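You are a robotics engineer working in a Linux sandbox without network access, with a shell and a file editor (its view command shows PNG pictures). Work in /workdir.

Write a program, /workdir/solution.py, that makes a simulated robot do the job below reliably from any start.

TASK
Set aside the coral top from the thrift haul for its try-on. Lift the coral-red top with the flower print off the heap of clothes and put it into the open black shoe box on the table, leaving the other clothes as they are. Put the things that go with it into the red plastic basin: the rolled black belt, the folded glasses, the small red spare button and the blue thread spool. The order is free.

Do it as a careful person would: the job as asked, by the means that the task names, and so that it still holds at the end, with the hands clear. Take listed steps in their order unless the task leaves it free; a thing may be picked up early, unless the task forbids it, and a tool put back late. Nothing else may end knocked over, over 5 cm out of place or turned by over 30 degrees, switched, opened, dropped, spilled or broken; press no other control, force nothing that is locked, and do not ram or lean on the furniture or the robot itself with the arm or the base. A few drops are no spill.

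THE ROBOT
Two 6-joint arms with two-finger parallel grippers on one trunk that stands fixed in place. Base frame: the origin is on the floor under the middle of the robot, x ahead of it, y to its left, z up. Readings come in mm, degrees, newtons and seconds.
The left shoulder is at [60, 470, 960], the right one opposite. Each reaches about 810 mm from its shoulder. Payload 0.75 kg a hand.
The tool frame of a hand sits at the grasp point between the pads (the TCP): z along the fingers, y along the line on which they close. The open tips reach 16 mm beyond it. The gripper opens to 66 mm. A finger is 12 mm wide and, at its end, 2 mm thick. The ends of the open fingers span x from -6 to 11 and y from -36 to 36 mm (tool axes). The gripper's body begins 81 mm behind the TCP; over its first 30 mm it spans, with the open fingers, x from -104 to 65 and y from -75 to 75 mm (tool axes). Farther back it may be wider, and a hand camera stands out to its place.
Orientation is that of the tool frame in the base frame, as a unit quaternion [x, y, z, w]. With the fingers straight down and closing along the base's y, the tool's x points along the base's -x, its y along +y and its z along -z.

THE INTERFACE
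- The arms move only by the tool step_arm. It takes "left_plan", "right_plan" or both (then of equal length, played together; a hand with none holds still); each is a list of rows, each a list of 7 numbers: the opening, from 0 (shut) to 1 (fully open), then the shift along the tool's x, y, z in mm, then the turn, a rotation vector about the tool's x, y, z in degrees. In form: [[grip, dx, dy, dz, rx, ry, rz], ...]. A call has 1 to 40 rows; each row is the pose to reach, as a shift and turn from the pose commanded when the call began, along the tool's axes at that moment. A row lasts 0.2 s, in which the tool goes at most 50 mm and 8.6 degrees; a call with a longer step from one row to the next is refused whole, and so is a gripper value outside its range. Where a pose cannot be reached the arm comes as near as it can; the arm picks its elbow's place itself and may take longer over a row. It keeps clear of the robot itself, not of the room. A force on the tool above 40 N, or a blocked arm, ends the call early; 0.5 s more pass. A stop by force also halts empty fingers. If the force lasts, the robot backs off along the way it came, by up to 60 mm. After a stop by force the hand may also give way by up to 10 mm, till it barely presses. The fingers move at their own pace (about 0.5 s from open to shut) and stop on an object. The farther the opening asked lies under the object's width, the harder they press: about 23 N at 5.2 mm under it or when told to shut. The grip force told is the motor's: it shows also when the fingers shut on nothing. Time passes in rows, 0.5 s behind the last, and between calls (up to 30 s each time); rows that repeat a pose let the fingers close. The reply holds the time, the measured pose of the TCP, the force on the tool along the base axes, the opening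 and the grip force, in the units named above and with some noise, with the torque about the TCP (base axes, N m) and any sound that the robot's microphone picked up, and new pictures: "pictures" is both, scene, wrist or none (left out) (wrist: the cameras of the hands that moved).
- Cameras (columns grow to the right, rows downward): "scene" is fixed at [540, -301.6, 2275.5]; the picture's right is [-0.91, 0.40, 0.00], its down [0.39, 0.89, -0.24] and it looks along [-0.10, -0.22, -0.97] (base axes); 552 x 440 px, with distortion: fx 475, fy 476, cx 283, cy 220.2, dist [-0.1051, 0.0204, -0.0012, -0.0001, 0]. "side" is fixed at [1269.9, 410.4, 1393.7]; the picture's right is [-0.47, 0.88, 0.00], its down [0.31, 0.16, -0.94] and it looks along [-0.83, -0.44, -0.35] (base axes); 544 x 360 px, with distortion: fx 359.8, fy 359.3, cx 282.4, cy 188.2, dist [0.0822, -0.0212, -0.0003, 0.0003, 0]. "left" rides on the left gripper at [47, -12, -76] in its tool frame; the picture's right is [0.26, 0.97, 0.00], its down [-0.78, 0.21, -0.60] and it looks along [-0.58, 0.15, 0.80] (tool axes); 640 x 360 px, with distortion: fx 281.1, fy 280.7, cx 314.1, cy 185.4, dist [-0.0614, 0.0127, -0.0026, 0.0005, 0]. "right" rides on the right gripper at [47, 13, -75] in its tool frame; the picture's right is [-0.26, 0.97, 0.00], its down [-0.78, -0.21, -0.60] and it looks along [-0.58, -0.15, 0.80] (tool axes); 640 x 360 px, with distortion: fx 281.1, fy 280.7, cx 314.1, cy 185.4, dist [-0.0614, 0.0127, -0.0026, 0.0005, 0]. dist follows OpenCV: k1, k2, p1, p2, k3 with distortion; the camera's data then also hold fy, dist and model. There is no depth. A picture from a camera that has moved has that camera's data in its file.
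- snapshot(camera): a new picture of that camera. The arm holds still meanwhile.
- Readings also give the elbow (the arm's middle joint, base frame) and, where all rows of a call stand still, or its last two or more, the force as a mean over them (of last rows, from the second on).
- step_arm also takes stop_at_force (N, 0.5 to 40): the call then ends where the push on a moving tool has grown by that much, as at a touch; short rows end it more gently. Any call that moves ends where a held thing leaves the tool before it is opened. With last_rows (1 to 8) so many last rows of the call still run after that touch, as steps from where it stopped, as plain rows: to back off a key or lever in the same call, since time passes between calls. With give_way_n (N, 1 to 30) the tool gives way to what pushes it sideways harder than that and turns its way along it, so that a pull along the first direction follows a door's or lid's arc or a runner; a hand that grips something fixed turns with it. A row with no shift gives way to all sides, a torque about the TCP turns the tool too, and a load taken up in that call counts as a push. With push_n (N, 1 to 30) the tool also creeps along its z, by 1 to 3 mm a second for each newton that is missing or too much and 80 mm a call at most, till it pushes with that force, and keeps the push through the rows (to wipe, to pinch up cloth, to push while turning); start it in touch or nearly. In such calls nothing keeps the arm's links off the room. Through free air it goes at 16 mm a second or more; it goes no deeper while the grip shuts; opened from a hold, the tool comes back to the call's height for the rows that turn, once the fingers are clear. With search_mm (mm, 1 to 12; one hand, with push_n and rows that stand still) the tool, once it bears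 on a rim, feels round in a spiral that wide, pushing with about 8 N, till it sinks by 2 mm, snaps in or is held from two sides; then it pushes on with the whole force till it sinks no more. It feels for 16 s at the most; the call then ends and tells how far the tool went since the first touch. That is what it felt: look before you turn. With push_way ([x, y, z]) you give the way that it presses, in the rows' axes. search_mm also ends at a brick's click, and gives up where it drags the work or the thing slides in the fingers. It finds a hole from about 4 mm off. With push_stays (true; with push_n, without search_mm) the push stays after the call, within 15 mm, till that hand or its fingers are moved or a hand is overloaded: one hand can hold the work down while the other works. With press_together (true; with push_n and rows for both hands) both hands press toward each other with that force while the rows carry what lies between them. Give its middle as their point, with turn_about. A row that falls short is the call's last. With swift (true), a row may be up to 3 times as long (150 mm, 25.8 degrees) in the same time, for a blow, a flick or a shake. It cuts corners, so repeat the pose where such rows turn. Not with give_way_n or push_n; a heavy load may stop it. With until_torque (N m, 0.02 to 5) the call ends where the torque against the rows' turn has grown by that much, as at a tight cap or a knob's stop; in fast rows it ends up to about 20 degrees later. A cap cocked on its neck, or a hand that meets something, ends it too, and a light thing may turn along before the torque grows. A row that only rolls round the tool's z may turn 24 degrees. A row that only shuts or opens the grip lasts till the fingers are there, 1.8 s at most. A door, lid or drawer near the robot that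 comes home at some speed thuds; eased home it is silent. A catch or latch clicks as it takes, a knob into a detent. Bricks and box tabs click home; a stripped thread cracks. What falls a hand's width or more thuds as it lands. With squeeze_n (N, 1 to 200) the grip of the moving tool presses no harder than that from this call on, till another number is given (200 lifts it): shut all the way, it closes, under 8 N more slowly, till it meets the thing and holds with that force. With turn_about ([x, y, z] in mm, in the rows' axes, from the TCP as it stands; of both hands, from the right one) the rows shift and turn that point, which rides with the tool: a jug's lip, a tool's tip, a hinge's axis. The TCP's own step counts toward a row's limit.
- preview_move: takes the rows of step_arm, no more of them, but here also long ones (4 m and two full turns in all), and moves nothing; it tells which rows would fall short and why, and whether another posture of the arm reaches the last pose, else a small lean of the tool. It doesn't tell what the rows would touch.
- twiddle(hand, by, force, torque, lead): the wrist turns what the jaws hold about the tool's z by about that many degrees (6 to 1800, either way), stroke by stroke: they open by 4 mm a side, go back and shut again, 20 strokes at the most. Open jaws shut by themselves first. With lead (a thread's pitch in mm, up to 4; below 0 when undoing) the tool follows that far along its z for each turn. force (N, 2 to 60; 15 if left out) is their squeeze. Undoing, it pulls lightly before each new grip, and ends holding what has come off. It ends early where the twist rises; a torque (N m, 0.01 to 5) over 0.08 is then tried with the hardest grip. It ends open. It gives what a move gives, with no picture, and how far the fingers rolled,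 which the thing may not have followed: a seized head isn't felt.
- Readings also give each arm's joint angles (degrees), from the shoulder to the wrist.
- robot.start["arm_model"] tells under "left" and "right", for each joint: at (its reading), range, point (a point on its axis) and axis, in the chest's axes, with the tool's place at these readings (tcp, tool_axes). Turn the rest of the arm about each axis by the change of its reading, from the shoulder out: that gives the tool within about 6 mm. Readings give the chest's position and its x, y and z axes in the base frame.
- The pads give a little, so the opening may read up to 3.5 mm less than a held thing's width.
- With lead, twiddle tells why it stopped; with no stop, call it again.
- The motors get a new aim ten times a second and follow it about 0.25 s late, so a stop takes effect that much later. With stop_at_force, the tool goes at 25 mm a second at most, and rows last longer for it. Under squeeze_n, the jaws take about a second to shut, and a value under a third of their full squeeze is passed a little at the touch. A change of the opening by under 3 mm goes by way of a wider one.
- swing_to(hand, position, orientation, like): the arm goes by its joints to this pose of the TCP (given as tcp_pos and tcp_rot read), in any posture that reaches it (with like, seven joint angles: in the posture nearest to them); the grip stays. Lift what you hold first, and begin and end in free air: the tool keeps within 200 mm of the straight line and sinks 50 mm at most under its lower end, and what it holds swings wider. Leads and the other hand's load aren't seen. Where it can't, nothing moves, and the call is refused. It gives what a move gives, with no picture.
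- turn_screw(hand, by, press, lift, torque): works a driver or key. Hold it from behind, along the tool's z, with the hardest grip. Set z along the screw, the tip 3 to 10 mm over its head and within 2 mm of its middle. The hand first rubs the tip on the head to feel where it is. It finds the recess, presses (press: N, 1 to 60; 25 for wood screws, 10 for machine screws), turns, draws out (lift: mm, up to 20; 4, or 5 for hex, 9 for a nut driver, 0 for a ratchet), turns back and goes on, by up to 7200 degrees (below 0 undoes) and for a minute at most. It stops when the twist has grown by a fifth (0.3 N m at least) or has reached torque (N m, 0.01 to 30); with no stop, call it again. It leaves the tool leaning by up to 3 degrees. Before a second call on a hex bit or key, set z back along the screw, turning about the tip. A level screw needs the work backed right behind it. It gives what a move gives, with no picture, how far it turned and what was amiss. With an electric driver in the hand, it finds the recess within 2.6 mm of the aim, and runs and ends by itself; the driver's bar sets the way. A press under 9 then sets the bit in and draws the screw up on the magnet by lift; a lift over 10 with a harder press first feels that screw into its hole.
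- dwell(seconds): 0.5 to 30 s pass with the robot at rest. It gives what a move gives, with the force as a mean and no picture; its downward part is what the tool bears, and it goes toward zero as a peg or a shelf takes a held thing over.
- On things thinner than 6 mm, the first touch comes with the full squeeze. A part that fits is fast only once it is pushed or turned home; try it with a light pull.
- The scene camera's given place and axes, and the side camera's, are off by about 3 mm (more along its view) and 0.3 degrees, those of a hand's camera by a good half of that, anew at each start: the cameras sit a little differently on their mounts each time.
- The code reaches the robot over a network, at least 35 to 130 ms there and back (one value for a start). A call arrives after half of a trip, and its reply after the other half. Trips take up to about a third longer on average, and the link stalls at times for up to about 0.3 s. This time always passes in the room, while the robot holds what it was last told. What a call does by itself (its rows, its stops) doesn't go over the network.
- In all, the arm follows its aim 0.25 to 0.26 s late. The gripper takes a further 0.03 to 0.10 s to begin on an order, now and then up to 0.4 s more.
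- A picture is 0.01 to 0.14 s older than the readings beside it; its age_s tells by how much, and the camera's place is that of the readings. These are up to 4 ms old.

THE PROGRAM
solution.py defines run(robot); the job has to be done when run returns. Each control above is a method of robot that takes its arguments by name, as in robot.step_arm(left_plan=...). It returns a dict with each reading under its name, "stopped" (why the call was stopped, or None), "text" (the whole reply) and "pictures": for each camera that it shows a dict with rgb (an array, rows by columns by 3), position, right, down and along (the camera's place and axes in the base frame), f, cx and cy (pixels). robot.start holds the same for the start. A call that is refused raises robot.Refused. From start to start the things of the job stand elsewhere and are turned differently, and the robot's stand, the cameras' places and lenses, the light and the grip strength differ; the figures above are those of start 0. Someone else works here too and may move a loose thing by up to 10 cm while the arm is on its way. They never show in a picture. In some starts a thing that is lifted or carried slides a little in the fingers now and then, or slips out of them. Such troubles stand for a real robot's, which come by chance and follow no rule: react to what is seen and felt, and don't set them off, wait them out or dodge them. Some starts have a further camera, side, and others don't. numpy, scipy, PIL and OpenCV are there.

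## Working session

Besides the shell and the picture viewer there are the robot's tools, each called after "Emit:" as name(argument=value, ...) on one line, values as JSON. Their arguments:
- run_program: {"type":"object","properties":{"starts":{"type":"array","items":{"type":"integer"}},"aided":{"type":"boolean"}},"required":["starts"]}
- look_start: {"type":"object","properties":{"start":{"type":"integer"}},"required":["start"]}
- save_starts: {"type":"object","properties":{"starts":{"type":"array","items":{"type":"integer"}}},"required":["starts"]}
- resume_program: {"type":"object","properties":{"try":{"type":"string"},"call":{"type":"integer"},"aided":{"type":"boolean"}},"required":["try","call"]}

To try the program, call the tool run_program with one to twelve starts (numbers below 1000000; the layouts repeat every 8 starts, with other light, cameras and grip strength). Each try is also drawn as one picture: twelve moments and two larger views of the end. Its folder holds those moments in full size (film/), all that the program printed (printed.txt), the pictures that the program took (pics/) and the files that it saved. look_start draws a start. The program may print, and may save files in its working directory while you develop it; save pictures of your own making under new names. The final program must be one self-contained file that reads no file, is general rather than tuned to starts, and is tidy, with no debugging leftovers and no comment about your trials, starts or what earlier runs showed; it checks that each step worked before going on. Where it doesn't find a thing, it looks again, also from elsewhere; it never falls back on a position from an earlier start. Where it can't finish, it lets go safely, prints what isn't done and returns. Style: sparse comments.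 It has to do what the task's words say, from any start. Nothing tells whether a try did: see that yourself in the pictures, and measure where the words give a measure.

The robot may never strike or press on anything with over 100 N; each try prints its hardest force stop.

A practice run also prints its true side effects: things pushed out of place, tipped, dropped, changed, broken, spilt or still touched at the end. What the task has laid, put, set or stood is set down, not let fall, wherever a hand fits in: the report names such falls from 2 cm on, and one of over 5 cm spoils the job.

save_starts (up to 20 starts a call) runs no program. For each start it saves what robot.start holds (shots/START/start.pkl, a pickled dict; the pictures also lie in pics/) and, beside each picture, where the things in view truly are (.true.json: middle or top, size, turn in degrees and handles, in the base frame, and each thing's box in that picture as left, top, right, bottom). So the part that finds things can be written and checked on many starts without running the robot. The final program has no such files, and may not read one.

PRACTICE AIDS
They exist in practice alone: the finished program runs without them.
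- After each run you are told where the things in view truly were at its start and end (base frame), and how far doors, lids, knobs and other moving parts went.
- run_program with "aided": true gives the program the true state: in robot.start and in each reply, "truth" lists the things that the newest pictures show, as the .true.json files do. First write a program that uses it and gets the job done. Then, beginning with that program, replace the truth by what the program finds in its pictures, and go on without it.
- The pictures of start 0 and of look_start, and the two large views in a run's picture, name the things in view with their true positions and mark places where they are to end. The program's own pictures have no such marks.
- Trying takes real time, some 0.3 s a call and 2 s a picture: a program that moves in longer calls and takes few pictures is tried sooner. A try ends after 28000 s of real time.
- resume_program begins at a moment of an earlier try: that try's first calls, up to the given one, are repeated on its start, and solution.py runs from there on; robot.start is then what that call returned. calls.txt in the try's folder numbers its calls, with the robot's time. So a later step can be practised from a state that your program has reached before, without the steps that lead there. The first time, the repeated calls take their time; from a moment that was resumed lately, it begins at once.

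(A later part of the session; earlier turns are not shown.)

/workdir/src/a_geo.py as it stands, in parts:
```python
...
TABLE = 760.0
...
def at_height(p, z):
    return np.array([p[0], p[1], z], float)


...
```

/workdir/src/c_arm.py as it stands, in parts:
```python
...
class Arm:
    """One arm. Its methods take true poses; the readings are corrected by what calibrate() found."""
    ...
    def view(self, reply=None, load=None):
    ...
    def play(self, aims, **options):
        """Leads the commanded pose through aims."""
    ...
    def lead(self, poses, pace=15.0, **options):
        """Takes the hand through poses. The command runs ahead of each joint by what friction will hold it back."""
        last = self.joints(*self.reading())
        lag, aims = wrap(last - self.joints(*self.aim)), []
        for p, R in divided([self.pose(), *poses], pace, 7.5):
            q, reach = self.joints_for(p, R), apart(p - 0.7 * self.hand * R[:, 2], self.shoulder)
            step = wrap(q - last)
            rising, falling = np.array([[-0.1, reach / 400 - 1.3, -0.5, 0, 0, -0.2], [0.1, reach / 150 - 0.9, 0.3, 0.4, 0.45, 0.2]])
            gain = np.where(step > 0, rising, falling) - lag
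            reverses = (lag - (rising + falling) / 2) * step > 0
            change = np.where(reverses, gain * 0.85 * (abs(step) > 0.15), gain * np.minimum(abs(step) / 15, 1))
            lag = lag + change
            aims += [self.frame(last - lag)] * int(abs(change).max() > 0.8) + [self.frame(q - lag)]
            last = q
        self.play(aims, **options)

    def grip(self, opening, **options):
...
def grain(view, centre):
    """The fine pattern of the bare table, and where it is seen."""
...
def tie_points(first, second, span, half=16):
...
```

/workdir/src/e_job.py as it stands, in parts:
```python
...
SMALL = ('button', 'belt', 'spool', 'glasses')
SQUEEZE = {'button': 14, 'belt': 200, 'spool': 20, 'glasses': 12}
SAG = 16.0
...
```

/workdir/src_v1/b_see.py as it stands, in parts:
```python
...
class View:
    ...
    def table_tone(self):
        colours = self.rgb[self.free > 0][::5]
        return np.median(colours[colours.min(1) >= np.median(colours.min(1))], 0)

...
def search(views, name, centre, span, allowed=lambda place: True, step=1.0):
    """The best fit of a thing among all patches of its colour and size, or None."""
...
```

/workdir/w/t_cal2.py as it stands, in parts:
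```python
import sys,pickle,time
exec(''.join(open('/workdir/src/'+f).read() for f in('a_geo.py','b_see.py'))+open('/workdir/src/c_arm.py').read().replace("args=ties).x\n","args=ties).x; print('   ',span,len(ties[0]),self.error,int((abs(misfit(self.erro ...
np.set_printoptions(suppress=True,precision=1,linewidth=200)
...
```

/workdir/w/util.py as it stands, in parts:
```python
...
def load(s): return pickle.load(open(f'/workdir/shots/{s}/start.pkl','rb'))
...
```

```bash
cd /workdir && cat > w/t_cal3.py <<'E'
import sys,pickle,time
exec(''.join(open('/workdir/src/'+f).read() for f in('a_geo.py','b_see.py','c_arm.py')))
np.set_printoptions(suppress=True,precision=1,linewidth=200)
err=np.array([0.3,-0.2,1.7,2,3.8,-1.3])
for run in sys.argv[1:]:
    L=pickle.load(open(f'/workdir/runs/{run}/log.pkl','rb'))
    R=[(kw,r) for n,kw,r in L if n=='step_arm' and kw.get('pictures')=='wrist'][:9]
    side='left' if 'left_plan' in R[0][0] else 'right'
    class Rb: start=L[0][2]
    a=Arm(Rb,side); R=[r for _,r in R]; a.tone=np.median([a.view(r).table_tone() for r in R],0); a.error=err
    print(run,[r['pictures'][side].get('age_s') for r in R])
    p,Q=(np.array(x) for x in zip(*map(a.reading,R))); c=at_height((p-80*Q[...,0]).mean(0),TABLE)
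    G=[grain(a.view(r),c) for r in R]
    for i in range(9):
        o=[]
        for j in range(9):
            t=[(b-a_)[:2] for a_,b in tie_points(G[i],G[j],10)] if i!=j else []
            o.append('%5.1f,%5.1f'%tuple(np.median(t,0)) if len(t)>3 else '     -     ')
        print(i,'|'.join(o))
E
python3 w/t_cal3.py 013_start3 014_start3
```

```text
013_start3 [0.126, 0.108, 0.123, 0.105, 0.123, 0.137, 0.119, 0.111, 0.125]
0      -     | -0.4, -0.1| -0.4, -0.8| -0.3, -0.4|  0.8, -0.6|  0.2, -0.6| -2.1, -1.1| -0.5,  0.0| -0.9, -0.1
1   0.4,  0.1|     -     | -0.2, -0.3|  0.6, -0.2|  1.5, -0.1|  1.1, -0.3| -1.7, -0.8| -0.2,  0.2| -0.4, -0.6
2   0.5,  0.8|  0.2,  0.4|     -     |  0.3,  0.2|  1.1,  0.2|  1.3, -0.1| -1.2, -0.5|  0.4,  0.6|  0.1, -0.2
3   0.3,  0.4| -0.7,  0.2| -0.3, -0.2|     -     |  1.0, -0.1|  0.6, -0.1| -0.6, -0.6|  0.3,  0.3| -0.0, -0.4
4  -0.8,  0.5| -1.8,  0.2| -1.1, -0.2| -1.0,  0.1|     -     | -0.7,  0.0| -1.0, -0.2| -0.4,  0.4| -0.3, -0.3
5  -0.4,  0.6| -1.1,  0.4| -1.3,  0.1| -0.6,  0.2|  0.9, -0.0|     -     | -2.1, -0.3| -0.2,  0.6| -0.8, -0.0
6   1.9,  1.3|  1.8,  0.8|  1.2,  0.5|  0.8,  0.6|  1.0,  0.3|  2.2,  0.3|     -     |  1.1,  0.4|  0.8, -0.2
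7   0.8, -0.1|  0.2,  0.0| -0.4, -0.5| -0.2, -0.3|  0.3, -0.3|  0.3, -0.6| -0.9, -0.5|     -     | -0.2, -0.6
8   0.8,  0.4|  0.3,  0.6| -0.0,  0.2|  0.1,  0.5|     -     |  0.8,  0.0| -0.8,  0.1|  0.2,  0.6|     -     
014_start3 [0.133, 0.115, 0.13, 0.113, 0.13, 0.121, 0.136, 0.118, 0.133]
0      -     |  0.3, -3.0| -5.5, -0.4| -2.8,  0.2|  4.4, -3.0|  2.8, -1.9|  6.5, -2.6|  0.5, -7.7|  2.1, -5.5
1  -0.4,  3.1|     -     | -7.8,  3.6| -2.8,  1.5|  4.4, -1.1|  3.4, -0.3|  2.7, -4.1| -1.7, -4.2|  1.2, -1.4
2   5.4,  0.5|  7.4, -3.7|     -     |  3.4,  1.0| 10.2, -2.9| 10.6, -3.2| 11.9, -8.0|  7.8, -6.1|  9.9, -4.2
3   2.8, -0.2|  2.9, -1.5| -3.3, -1.0|     -     |  7.7, -4.0|  7.1, -2.9| 11.3, -4.5|  4.4, -6.2|  6.3, -4.8
4  -4.3,  2.9| -4.2,  1.4|-10.3,  2.7| -7.6,  4.0|     -     | -1.9,  1.4|  5.1,  2.4| -1.8, -1.1|  0.2,  0.9
5  -3.0,  1.9| -3.4,  0.2|-10.8,  3.2| -6.6,  2.9|  2.0, -1.4|     -     |  1.5, -2.6| -1.5, -2.8| -0.7, -1.1
6  -6.2,  2.4| -2.8,  4.5|-12.2,  7.6|-11.5,  4.3| -4.8, -2.4| -1.4,  2.7|     -     | -5.0, -3.2| -3.4, -0.2
7  -0.4,  7.5|  1.6,  4.1| -7.6,  5.9| -4.5,  6.3|  1.8,  1.2|  1.6,  2.9|  4.9,  3.3|     -     |  1.6,  2.6
8  -2.6,  5.5| -1.2,  1.4| -9.6,  4.3| -6.0,  4.8| -0.2, -0.8|  0.7,  1.1|  3.3,  0.2| -1.7, -2.5|     -     
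```

```bash
cd /workdir && python3 - <<'E'
s=open('src/c_arm.py').read()
s=s.replace("        self.play(aims, **options)\n","        self.play(aims + aims[-1:] * (3 if 'pictures' in options else 1), **options)\n")
open('src/c_arm.py','w').write(s)
s=open('src/e_job.py').read()
s=s.replace("'button': 14,","'button': 5,")
open('src/e_job.py','w').write(s)
E
./build.sh a_geo.py b_see.py c_arm.py d_plan.py e_job.py dbg.py
```

```text
built
```

Emit:
run_program(starts=[0,3,5,7], aided=true)

```text
start 0: the program ran to its end; ended at 302 s after 174 calls; force stops 0; side effects: none; picture: runs/015_start0/film.png
truly, at the start (base frame, mm): rolled belt middle [618.0, -369.0, 779.0], turned -38.0 degrees; red plastic basin middle [573.0, -743.0, 798.0], turned -135.0 degrees; folded glasses middle [542.0, -523.0, 781.0], turned -128.0 degrees; button middle [659.0, -653.0, 762.0], turned 99.0 degrees; thread spool middle [674.0, -583.0, 781.0], turned -72.0 degrees; coral print fleece top middle [44.0, -1079.0, 850.0], its own corners (two of the hem, then the upper outer ends) [[209.0, -1053.0, 842.0], [213.0, -1072.0, 830.0], [159.0, -1101.0, 851.0], [155.0, -1085.0, 853.0]], the middle of its top edge [48.0, -1196.0, 816.0], 33% lying open; shoe box middle [334.0, -714.0, 820.0], turned -136.0 degrees
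truly, at the end (base frame, mm): rolled belt middle [593.0, -739.0, 785.0], turned -84.0 degrees; red plastic basin middle [574.0, -740.0, 798.0], turned -135.0 degrees; folded glasses middle [587.0, -728.0, 823.0], turned -59.0 degrees; button middle [615.0, -738.0, 766.0], turned -168.0 degrees; thread spool middle [548.0, -779.0, 785.0], turned 178.0 degrees; coral print fleece top middle [44.0, -1079.0, 850.0], its own corners (two of the hem, then the upper outer ends) [[209.0, -1053.0, 842.0], [213.0, -1072.0, 830.0], [159.0, -1101.0, 851.0], [155.0, -1085.0, 853.0]], the middle of its top edge [48.0, -1196.0, 816.0], 33% lying open; shoe box middle [335.0, -714.0, 820.0], turned -136.0 degrees; plastic yellow quince middle [669.0, -900.0, 871.0], turned -120.0 degrees; plastic green guava middle [622.0, -954.0, 870.0], turned -141.0 degrees; plastic orange middle [699.0, -959.0, 928.0], turned -144.0 degrees; plastic lime middle [738.0, -914.0, 869.0], turned -142.0 degrees; plastic green apple middle [693.0, -972.0, 858.0], turned -136.0 degrees; plastic red apple middle [637.0, -1024.0, 873.0], turned -129.0 degrees; glass fruit dish middle [693.0, -976.0, 825.0], turned -135.0 degrees; plastic mango middle [818.0, -924.0, 903.0], turned -113.0 degrees; plastic peach middle [765.0, -995.0, 871.0], turned -145.0 degrees
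button: the button is not in the fingers

start 3: the program ran to its end; ended at 235 s after 152 calls; force stops 0; side effects: none; picture: runs/015_start3/film.png
truly, at the start (base frame, mm): rolled belt middle [418.0, 770.0, 779.0], turned 33.0 degrees; red plastic basin middle [672.0, 644.0, 798.0], turned -45.0 degrees; folded glasses middle [378.0, 612.0, 781.0], turned -66.0 degrees; button middle [540.0, 591.0, 762.0], turned 20.0 degrees; thread spool middle [610.0, 820.0, 781.0], turned 63.0 degrees; coral print fleece top middle [1008.0, 114.0, 850.0], its own corners (two of the hem, then the upper outer ends) [[982.0, 280.0, 842.0], [1001.0, 283.0, 830.0], [1030.0, 230.0, 851.0], [1015.0, 226.0, 853.0]], the middle of its top edge [1125.0, 119.0, 816.0], 33% lying open; shoe box middle [643.0, 405.0, 820.0], turned -46.0 degrees
truly, at the end (base frame, mm): rolled belt middle [685.0, 663.0, 784.0], turned -23.0 degrees; red plastic basin middle [673.0, 644.0, 798.0], turned -44.0 degrees; folded glasses middle [667.0, 661.0, 823.0], turned 8.0 degrees; button middle [673.0, 686.0, 766.0], turned 24.0 degrees; thread spool middle [674.0, 594.0, 785.0], turned -17.0 degrees; coral print fleece top middle [1008.0, 114.0, 850.0], its own corners (two of the hem, then the upper outer ends) [[982.0, 280.0, 842.0], [1001.0, 283.0, 830.0], [1030.0, 230.0, 851.0], [1015.0, 226.0, 853.0]], the middle of its top edge [1125.0, 119.0, 816.0], 33% lying open; shoe box middle [643.0, 405.0, 820.0], turned -46.0 degrees; plastic yellow quince middle [829.0, 739.0, 871.0], turned -30.0 degrees; plastic green guava middle [883.0, 693.0, 870.0], turned -51.0 degrees; plastic lime middle [843.0, 809.0, 869.0], turned -52.0 degrees; plastic orange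 middle [889.0, 770.0, 928.0], turned -54.0 degrees; plastic green apple middle [902.0, 764.0, 858.0], turned -46.0 degrees; glass fruit dish middle [905.0, 764.0, 825.0], turned -45.0 degrees; plastic mango middle [853.0, 889.0, 903.0], turned -23.0 degrees; plastic red apple middle [953.0, 708.0, 873.0], turned -39.0 degrees; plastic peach middle [924.0, 836.0, 871.0], turned -55.0 degrees
button: the button is not in the fingers
button: the button has moved

start 5: the program ran to its end; ended at 303 s after 163 calls; force stops 0; side effects: none; picture: runs/015_start5/film.png
truly, at the start (base frame, mm): rolled belt middle [670.0, -415.0, 779.0], turned -133.0 degrees; red plastic basin middle [573.0, -743.0, 798.0], turned -135.0 degrees; folded glasses middle [463.0, -460.0, 781.0], turned -148.0 degrees; button middle [523.0, -615.0, 762.0], turned -93.0 degrees; thread spool middle [640.0, -568.0, 781.0], turned 60.0 degrees; coral print fleece top middle [44.0, -1079.0, 850.0], its own corners (two of the hem, then the upper outer ends) [[209.0, -1053.0, 842.0], [213.0, -1072.0, 830.0], [159.0, -1101.0, 851.0], [155.0, -1085.0, 853.0]], the middle of its top edge [48.0, -1196.0, 816.0], 33% lying open; shoe box middle [335.0, -714.0, 820.0], turned -136.0 degrees
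truly, at the end (base frame, mm): rolled belt middle [592.0, -734.0, 783.0], turned -64.0 degrees; red plastic basin middle [573.0, -739.0, 798.0], turned -135.0 degrees; folded glasses middle [576.0, -730.0, 821.0], turned 161.0 degrees; button middle [523.0, -615.0, 762.0], turned -93.0 degrees; thread spool middle [544.0, -768.0, 785.0], turned -49.0 degrees; coral print fleece top middle [44.0, -1079.0, 850.0], its own corners (two of the hem, then the upper outer ends) [[209.0, -1053.0, 842.0], [213.0, -1072.0, 830.0], [159.0, -1101.0, 851.0], [155.0, -1085.0, 853.0]], the middle of its top edge [48.0, -1196.0, 816.0], 33% lying open; shoe box middle [334.0, -713.0, 820.0], turned -136.0 degrees; plastic yellow quince middle [669.0, -900.0, 871.0], turned -120.0 degrees; plastic green guava middle [623.0, -954.0, 870.0], turned -141.0 degrees; plastic orange middle [700.0, -959.0, 928.0], turned -144.0 degrees; plastic lime middle [738.0, -914.0, 869.0], turned -142.0 degrees; plastic green apple middle [694.0, -972.0, 858.0], turned -136.0 degrees; plastic red apple middle [638.0, -1024.0, 873.0], turned -129.0 degrees; glass fruit dish middle [693.0, -976.0, 825.0], turned -135.0 degrees; plastic mango middle [818.0, -924.0, 903.0], turned -113.0 degrees; plastic peach middle [765.0, -995.0, 871.0], turned -145.0 degrees
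button: the button is not in the fingers
button: the button is not in the fingers
button: the button is not in the fingers
belt: the belt has moved

start 7: the program ran to its end; ended at 407 s after 189 calls; force stops 0; side effects: none; picture: runs/015_start7/film.png
truly, at the start (base frame, mm): rolled belt middle [582.0, -432.0, 779.0], turned -24.0 degrees; red plastic basin middle [573.0, -743.0, 798.0], turned -135.0 degrees; folded glasses middle [460.0, -530.0, 781.0], turned 136.0 degrees; button middle [656.0, -637.0, 762.0], turned 33.0 degrees; thread spool middle [664.0, -520.0, 781.0], turned 166.0 degrees; coral print fleece top middle [44.0, -1079.0, 850.0], its own corners (two of the hem, then the upper outer ends) [[209.0, -1053.0, 842.0], [213.0, -1072.0, 830.0], [159.0, -1101.0, 851.0], [155.0, -1085.0, 853.0]], the middle of its top edge [48.0, -1196.0, 816.0], 33% lying open; shoe box middle [335.0, -714.0, 820.0], turned -136.0 degrees
truly, at the end (base frame, mm): rolled belt middle [577.0, -768.0, 783.0], turned 3.0 degrees; red plastic basin middle [572.0, -745.0, 798.0], turned -135.0 degrees; folded glasses middle [455.0, -533.0, 781.0], turned 136.0 degrees; button middle [611.0, -748.0, 766.0], turned 123.0 degrees; thread spool middle [576.0, -702.0, 785.0], turned -104.0 degrees; coral print fleece top middle [44.0, -1079.0, 850.0], its own corners (two of the hem, then the upper outer ends) [[209.0, -1053.0, 842.0], [213.0, -1072.0, 830.0], [159.0, -1101.0, 851.0], [155.0, -1085.0, 853.0]], the middle of its top edge [48.0, -1196.0, 816.0], 33% lying open; shoe box middle [337.0, -713.0, 821.0], turned -136.0 degrees; plastic yellow quince middle [669.0, -900.0, 871.0], turned -120.0 degrees; plastic green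 guava middle [623.0, -954.0, 870.0], turned -141.0 degrees; plastic orange middle [700.0, -959.0, 928.0], turned -144.0 degrees; plastic lime middle [738.0, -914.0, 869.0], turned -142.0 degrees; plastic green apple middle [694.0, -972.0, 858.0], turned -136.0 degrees; plastic red apple middle [638.0, -1024.0, 873.0], turned -129.0 degrees; glass fruit dish middle [693.0, -976.0, 825.0], turned -135.0 degrees; plastic mango middle [818.0, -924.0, 903.0], turned -113.0 degrees; plastic peach middle [765.0, -995.0, 871.0], turned -145.0 degrees
belt: the fingers came down on the belt
glasses: stopped in row 5 (right hand): the held thing left the tool; the commanded pose is now the measured one
glasses: the glasses is nowhere to be seen
glasses: the glasses is nowhere to be seen
```

```bash
cd /workdir && cat > w/ev.py <<'E'
"""ev.py run pattern before after [maxcount]"""
import sys,re,glob
run,pat,b,a=sys.argv[1],sys.argv[2],int(sys.argv[3]),int(sys.argv[4]); mx=int(sys.argv[5]) if len(sys.argv)>5 else 99
for f in sorted(glob.glob(f'/workdir/runs/{run}/out.txt')):
    L=[re.sub(r'np\.(float|int)\d+','',re.sub(r' +',' ',l.rstrip())).replace('[ ','[').replace('. ',' ').replace('.]',']') for l in open(f) if ' snap ' not in l]
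    L=[re.sub(r'(\d\.\d\d)\d+',r'\1',l)[:175] for l in L]
    hits=[i for i,l in enumerate(L) if re.search(pat,l)][:mx]
    keep=sorted({j for i in hits for j in range(max(i-b,0),min(i+a+1,len(L)))})
    if keep: print('==',f.split('/')[-2])
    for j in keep: print(L[j])
E
python3 w/ev.py '015*' '^cal|^touch|PEEK (before grip|gripped|lifted) button|inspect button|^button:' 0 0; python3 w/ev.py '015_start5' '^touch' 7 3 1
```

```text
== 015_start0
cal 677 [0.1 -0.1 -0.9 0.8 -0.1 -0.3]
inspect button [658.8 -653.6 760 ] 0 flat 0.64 2.0
touch [0.7 0.4 -0.1]
 PEEK before grip button:[659, -653, 762] y99.0 t0 z[760.0, 764.0]
 PEEK gripped button:[659, -653, 762] y99.0 t0 z[760.0, 764.0]
 PEEK lifted button:[659, -653, 762] y99.0 t0 z[760.0, 764.0]
button: the button is not in the fingers
inspect button [658.6 -653.5 760 ] 0 flat 0.65 2.0
touch [-0 0.6 0.1]
 PEEK before grip button:[659, -653, 762] y99.0 t0 z[760.0, 764.0]
 PEEK gripped button:[659, -655, 762] y92.0 t3 z[760.0, 765.0]
 PEEK lifted button:[660, -654, 807] y92.0 t3 z[804.0, 809.0]
== 015_start3
cal 1995 [-0 -0.7 1.7 2.7 3.7 -1.5]
inspect button [536.8 590.3 760 ] 0 flat 0.68 2.0
touch [0.2 0.1 -1.6]
 PEEK before grip button:[540, 591, 762] y20.0 t0 z[760.0, 764.0]
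 PEEK gripped button:[540, 591, 762] y20.0 t0 z[760.0, 764.0]
button: the button is not in the fingers
inspect button [536.7 590.4 760 ] 0 flat 0.70 2.0
button: the button has moved
inspect button [515.7 686.3 760 ] 0 flat 0.66 1.99
inspect button [515.3 686.9 760 ] 0 flat 0.69 2.0
touch [1.9 0.4 -2.4]
 PEEK before grip button:[520, 688, 762] y20.0 t0 z[760.0, 764.0]
 PEEK gripped button:[519, 690, 762] y24.0 t1 z[760.0, 764.0]
 PEEK lifted button:[519, 688, 804] y24.0 t1 z[802.0, 806.0]
== 015_start5
cal 816 [-0 0.8 0.1 -0.5 2.6 2.1]
inspect button [525.9 -615.2 760 ] 0 flat 0.67 2.0
touch [0.4 -1.1 2.1]
 PEEK before grip button:[523, -615, 762] y-93.0 t0 z[760.0, 764.0]
 PEEK gripped button:[523, -615, 762] y-93.0 t0 z[760.0, 764.0]
button: the button is not in the fingers
inspect button [525.7 -615.1 760 ] 0 flat 0.68 2.0
touch [1.8 -1.6 2.3]
 PEEK before grip button:[523, -615, 762] y-93.0 t0 z[760.0, 764.0]
 PEEK gripped button:[523, -615, 762] y-93.0 t0 z[760.0, 764.0]
 PEEK lifted button:[523, -615, 762] y-93.0 t0 z[760.0, 764.0]
button: the button is not in the fingers
inspect button [525.2 -615 760 ] 0 flat 0.67 2.0
touch [0.8 0.1 2.2]
 PEEK before grip button:[523, -615, 762] y-93.0 t0 z[760.0, 764.0]
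 PEEK gripped button:[523, -615, 762] y-93.0 t0 z[760.0, 764.0]
button: the button is not in the fingers
== 015_start7
cal 573 [0.2 0.3 4.1 0.7 -1.9 2.5]
inspect button [663.1 -634.9 760 ] 0 flat 0.62 2.0
touch [1.9 -0.1 3.4]
 PEEK before grip button:[656, -637, 762] y33.0 t0 z[760.0, 764.0]
 PEEK gripped button:[658, -637, 762] y33.0 t0 z[760.0, 764.0]
 PEEK lifted button:[659, -638, 806] y33.0 t1 z[805.0, 808.0]
== 015_start5
 #19 n2 t68 p=527,-615,788 miss=2.1,-0.0,2.1 lag=3,2,4 F=2,1,6 g=32.9/0
 #20 n2 t69 p=525,-616,786 miss=0.7,-0.5,-0.1 lag=4,2,4 F=-4,1,4 g=32.9/0
 #21 n2 t70 p=523,-616,784 miss=-1.1,-0.7,1.2 lag=3,1,5 F=3,0,6 g=32.9/0
 #22 n2 t71 p=523,-616,781 miss=-1.3,-0.8,-0.6 lag=2,0,5 F=0,0,6 g=32.9/0
 #23 n2 t72 p=524,-616,780 miss=-0.1,-1.0,2.9 lag=-2,-0,5 F=-20,2,9 g=33.7/1
 #24 n2 t73 p=525,-616,780 miss=0.1,-1.0,2.9 lag=1,-2,10 F=-12,1,13 g=33.7/2
 #25 n2 t74 p=525,-616,780 miss=0.4,-1.1,2.8 lag=2,-3,13 F=-12,2,17 g=34.0/4
touch [0.4 -1.1 2.1]
at grip [0.4 -1.1 2.1]
 PEEK before grip button:[523, -615, 762] y-93.0 t0 z[760.0, 764.0]
 #27 n1 t80 p=525,-617,780 miss= lag=2,-3,13 F=-12,3,18 g=34.4/4
```

```bash
cd /workdir && python3 w/ev.py '015_start7' 'held thing left' 6 8 1; python3 w/ev.py '015_start7' 'spot glasses|choose glasses' 0 0;  python3 w/ev.py '015_start7' 'came down' 8 0;  python3 w/ev.py '015_start5' 'has moved' 5 0; grep -h SLOW runs/015*/out.txt | awk '{print $1,$NF}' | tr '\n' ' '
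```

```text
== 015_start7
 #124 n3 t225 p=466,-532,801 miss=-3.3,-0.4,-1.4 lag=-1,2,3 F=-10,2,5 g=65.7/0
 #125 n3 t226 p=470,-533,791 miss=0.5,-0.9,-0.6 lag=-1,1,3 F=-6,-0,5 g=65.7/0
at grip [0.5 -0.9 -0.6]
 PEEK before grip glasses:[460, -530, 781] y136.0 t0 z[760.0, 801.0]
 #127 n1 t228 p=470,-533,791 miss= lag=-1,1,2 F=-6,1,5 g=51.0/10
 PEEK gripped glasses:[461, -529, 781] y136.0 t0 z[760.0, 801.0]
 #129 n6 t230 p=471,-533,818 miss=0.5,-0.5,-17.6 lag=-3,1,-31 F=-5,1,6 g=35.7/0 STOP stopped in row 5 (right hand): the held thing left the tool; the commanded pose is now the
glasses: stopped in row 5 (right hand): the held thing left the tool; the commanded pose is now the measured one
 #130 n8 t232 p=468,-534,886 miss=-2.2,-0.1,-3.7 lag=-5,0,-18 F=0,-1,-8 g=2.1/0
 #131 n15 t236 p=349,-626,1028 miss=-1.2,1.4,-2.5 lag=1,1,-9 F=13,-5,3 g=65.7/0
 #132 n5 t238 p=349,-627,1027 miss=-1.3,0.6,-2.6 lag=-2,2,-3 F=-6,4,-4 g=65.7/0
 #133 n6 t240 p=381,-547,1031 miss=-0.3,-0.2,0.8 lag=-2,0,-2 F=-12,2,-6 g=65.7/0
 #134 n6 t241 p=388,-460,1030 miss=-1.7,1.1,-0.0 lag=-4,1,-2 F=-7,-2,-1 g=65.7/0
 #135 n6 t243 p=376,-375,1030 miss=-0.5,1.0,-0.5 lag=-4,-1,-2 F=-10,-5,-3 g=65.7/0
spot glasses (array([460.9, -534.5, 760 ]), (136.5), 'flat', (0.41), (3.64))
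== 015_start7
spot glasses (array([466.2, -530.3, 760 ]), (136.5), 'flat', (0.44), (5.57))
choose glasses pick 9.42 [-8.5 414.2 791.4 -12 14.3 -34.3] total 48.69 release [-9.1 -20.2 43 ] [-29.6 590.5 834.4 -18.1 -4.7 30.4]
spot glasses (array([460.9, -534.5, 760 ]), (136.5), 'flat', (0.41), (3.64))
spot glasses (array([461.4, -534.2, 760 ]), (136.5), 'flat', (0.41), (3.67))
spot glasses (array([460.7, -534 , 760 ]), (136.5), 'flat', (0.40), (3.64))
spot glasses (array([461.3, -534.3, 760 ]), (136.5), 'flat', (0.41), (3.65))
spot glasses (array([461.5, -534.5, 760 ]), (136.5), 'flat', (0.41), (3.65))
spot glasses (array([461.2, -534.3, 760 ]), (136.5), 'flat', (0.40), (3.65))
spot glasses (array([460.9, -534.6, 760 ]), (136.5), 'flat', (0.39), (3.64))
spot glasses (array([461.2, -534.4, 760 ]), (136.5), 'flat', (0.42), (3.65))
== 015_start7
 #46 n16 t108 p=594,-415,846 miss=-1.1,0.2,1.6 lag=-0,1,4 F=0,0,4 g=53.1/0
check [-1.1 -2.4 0 ] 0.78 0.80
 #47 n3 t109 p=595,-415,836 miss=0.9,1.1,0.4 lag=1,2,4 F=2,1,6 g=51.3/0
 #48 n3 t110 p=594,-415,827 miss=0.3,0.6,1.2 lag=0,2,5 F=3,2,6 g=51.3/0
 #49 n3 t111 p=594,-417,815 miss=-0.0,-0.7,-1.4 lag=-0,1,3 F=-4,-0,5 g=51.3/0
 #50 n3 t112 p=595,-416,806 miss=1.1,-0.1,0.9 lag=1,1,4 F=4,0,5 g=51.3/0
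 #51 n3 t114 p=596,-416,804 miss=2.3,-0.4,8.3 lag=3,1,12 F=-0,2,15 g=51.9/2
 #52 n2 t115 p=597,-416,803 miss=2.7,-0.5,5.7 lag=6,0,18 F=8,3,22 g=52.2/3
belt: the fingers came down on the belt
== 015_start5
inspect belt [682.8 -400.7 760 ] 0 flat 0.72 1.75
buckle [((231), (0.21), (1.99)), ((201), (0.10), (2.0))]
choose belt pick 2.46 [8.7 613.6 795.4 6.9 -13.3 27.3] total 3.81 release [-10.3 -19.4 5 ] [-28.4 604.7 800.4 -11.4 -9.7 -49.6]
 #71 n10 t172 p=667,-378,843 miss=0.7,-0.9,-0.7 lag=1,-2,-0 F=4,-1,6 g=51.4/0
check [24 -3.5 0 ] 0.00 0.79
belt: the belt has moved
#14 35 #14 20 #14 34 #14 35 #116 64 
```

```bash
cd /workdir && python3 w/ev.py '015_start7' 'SLOW 64' 5 5;  python3 w/ev.py '015*' 'gripped (button|glasses)' 1 0 | cut -c1-110; python3 w/ev.py '015*' 'PEEK (lifted|down|opened|left) glasses' 0 0 | cut -c1-80; python3 - <<'E'
import pickle
L=pickle.load(open('/workdir/runs/015_start7/log.pkl','rb')); last=None
for i,(n,kw,r) in enumerate(L):
    for t in r.get('truth',[]) or []:
        if t['name']=='shoe box' and t['centre']!=last: print(i,t['centre'],t['tilt']); last=t['centre']
E
```

```text
== 015_start7
 #112 n2 t203 p=583,-698,806 miss=-1.1,0.1,0.8 lag=1,1,2 F=3,-2,4 g=22.8/19
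release [-1.1 0.1 0.8] 0.0 [583.7 -699.2 765 ]
 PEEK down spool:[576, -705, 789] y-103.0 t1 z[768.0, 811.0] basin:[572, -745, 798] y-135.0 t0 z[760.0, 836.0]
 #114 n1 t204 p=583,-698,805 miss= lag=1,1,2 F=0,-0,4 g=34.8/0
 PEEK opened spool:[576, -702, 785] y-104.0 t0 z[764.0, 807.0]
 #116 n10 t207 p=583,-699,880 miss=-0.3,-1.0,-0.5 lag=-3,2,-27 F=2,0,-8 g=34.8/0 SLOW 64
 PEEK left spool:[576, -702, 785] y-104.0 t0 z[764.0, 807.0] basin:[572, -745, 798] y-135.0 t0 z[760.0, 836.0]
 #118 n26 t213 p=384,-499,916 miss=-0.6,-1.4,1.7 lag=1,-1,5 F=-0,-0,5 g=65.7/0
 #119 n11 t216 p=437,-548,914 miss=-0.8,-1.7,0.2 lag=0,-1,4 F=-1,1,5 g=65.7/0
inspect glasses [466.4 -530.1 760 ] 136.5 flat 0.50 1.94
choose glasses pick 9.42 [-8.5 414.2 791.4 -12 14.3 -34.3] total 48.69 release [-9.1 -20.2 43 ] [-29.6 590.5 834.4 -18.1 -4.7 30.4]
== 015_start0
 #24 n1 t73 p=656,-652,779 miss= lag=-1,1,0 F=22,-1,9 g=27.8/3
 PEEK gripped button:[659, -653, 762] y99.0 t0 z[760.0, 764.0]
 #46 n1 t108 p=657,-652,779 miss= lag=-0,4,0 F=-8,1,6 g=20.9/4
 PEEK gripped button:[659, -655, 762] y92.0 t3 z[760.0, 765.0]
 #145 n1 t245 p=543,-520,784 miss= lag=0,2,1 F=1,0,6 g=44.9/10
 PEEK gripped glasses:[541, -523, 781] y-128.0 t0 z[760.0, 801.0]
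== 015_start3
 #26 n1 t61 p=536,592,776 miss= lag=-0,-3,5 F=-11,-3,14 g=30.2/4
 PEEK gripped button:[540, 591, 762] y20.0 t0 z[760.0, 764.0]
 #48 n1 t103 p=515,691,775 miss= lag=2,1,5 F=1,1,11 g=20.9/6
 PEEK gripped button:[519, 690, 762] y24.0 t1 z[760.0, 764.0]
 #136 n1 t216 p=374,610,785 miss= lag=3,-0,2 F=-3,-2,4 g=45.0/10
 PEEK gripped glasses:[372, 610, 781] y-67.0 t1 z[760.0, 802.0]
== 015_start5
 #27 n1 t80 p=525,-617,780 miss= lag=2,-3,13 F=-12,3,18 g=34.4/4
 PEEK gripped button:[523, -615, 762] y-93.0 t0 z[760.0, 764.0]
 #43 n1 t114 p=524,-616,780 miss= lag=3,-4,11 F=4,-1,17 g=28.9/3
 PEEK gripped button:[523, -615, 762] y-93.0 t0 z[760.0, 764.0]
 #65 n1 t157 p=525,-615,780 miss= lag=-0,2,7 F=-3,4,13 g=31.1/4
 PEEK gripped button:[523, -615, 762] y-93.0 t0 z[760.0, 764.0]
 #146 n1 t283 p=468,-457,785 miss= lag=3,-1,3 F=-6,-0,5 g=45.1/10
 PEEK gripped glasses:[463, -460, 781] y-148.0 t1 z[760.0, 802.0]
== 015_start7
 #25 n1 t75 p=663,-634,781 miss= lag=-1,2,-1 F=7,2,6 g=23.4/3
 PEEK gripped button:[658, -637, 762] y33.0 t0 z[760.0, 764.0]
 #127 n1 t228 p=470,-533,791 miss= lag=-1,1,2 F=-6,1,5 g=51.0/10
 PEEK gripped glasses:[461, -529, 781] y136.0 t0 z[760.0, 801.0]
== 015_start0
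 PEEK lifted glasses:[540, -523, 823] y-128.0 t6 z[800.0, 846.0]
 PEEK down glasses:[586, -729, 824] y-61.0 t7 z[799.0, 849.0] basin:[574, -740, 
 PEEK opened glasses:[587, -728, 823] y-59.0 t3 z[798.0, 847.0]
 PEEK left glasses:[587, -728, 823] y-59.0 t3 z[798.0, 847.0] basin:[574, -740, 
== 015_start3
 PEEK lifted glasses:[371, 609, 822] y-68.0 t4 z[799.0, 844.0]
 PEEK down glasses:[665, 660, 827] y9.0 t7 z[799.0, 855.0] basin:[673, 644, 798]
 PEEK opened glasses:[667, 661, 823] y8.0 t3 z[799.0, 846.0]
 PEEK left glasses:[667, 661, 823] y8.0 t3 z[799.0, 846.0] basin:[673, 644, 798]
== 015_start5
 PEEK lifted glasses:[463, -460, 821] y-147.0 t9 z[797.0, 845.0]
 PEEK down glasses:[578, -724, 824] y161.0 t9 z[799.0, 848.0] basin:[573, -739, 
 PEEK opened glasses:[577, -728, 821] y161.0 t1 z[800.0, 842.0]
 PEEK left glasses:[576, -730, 821] y161.0 t1 z[800.0, 842.0] basin:[573, -739, 
0 [335.0, -714.0, 820.0] 1
116 [337.0, -713.0, 821.0] 1
```

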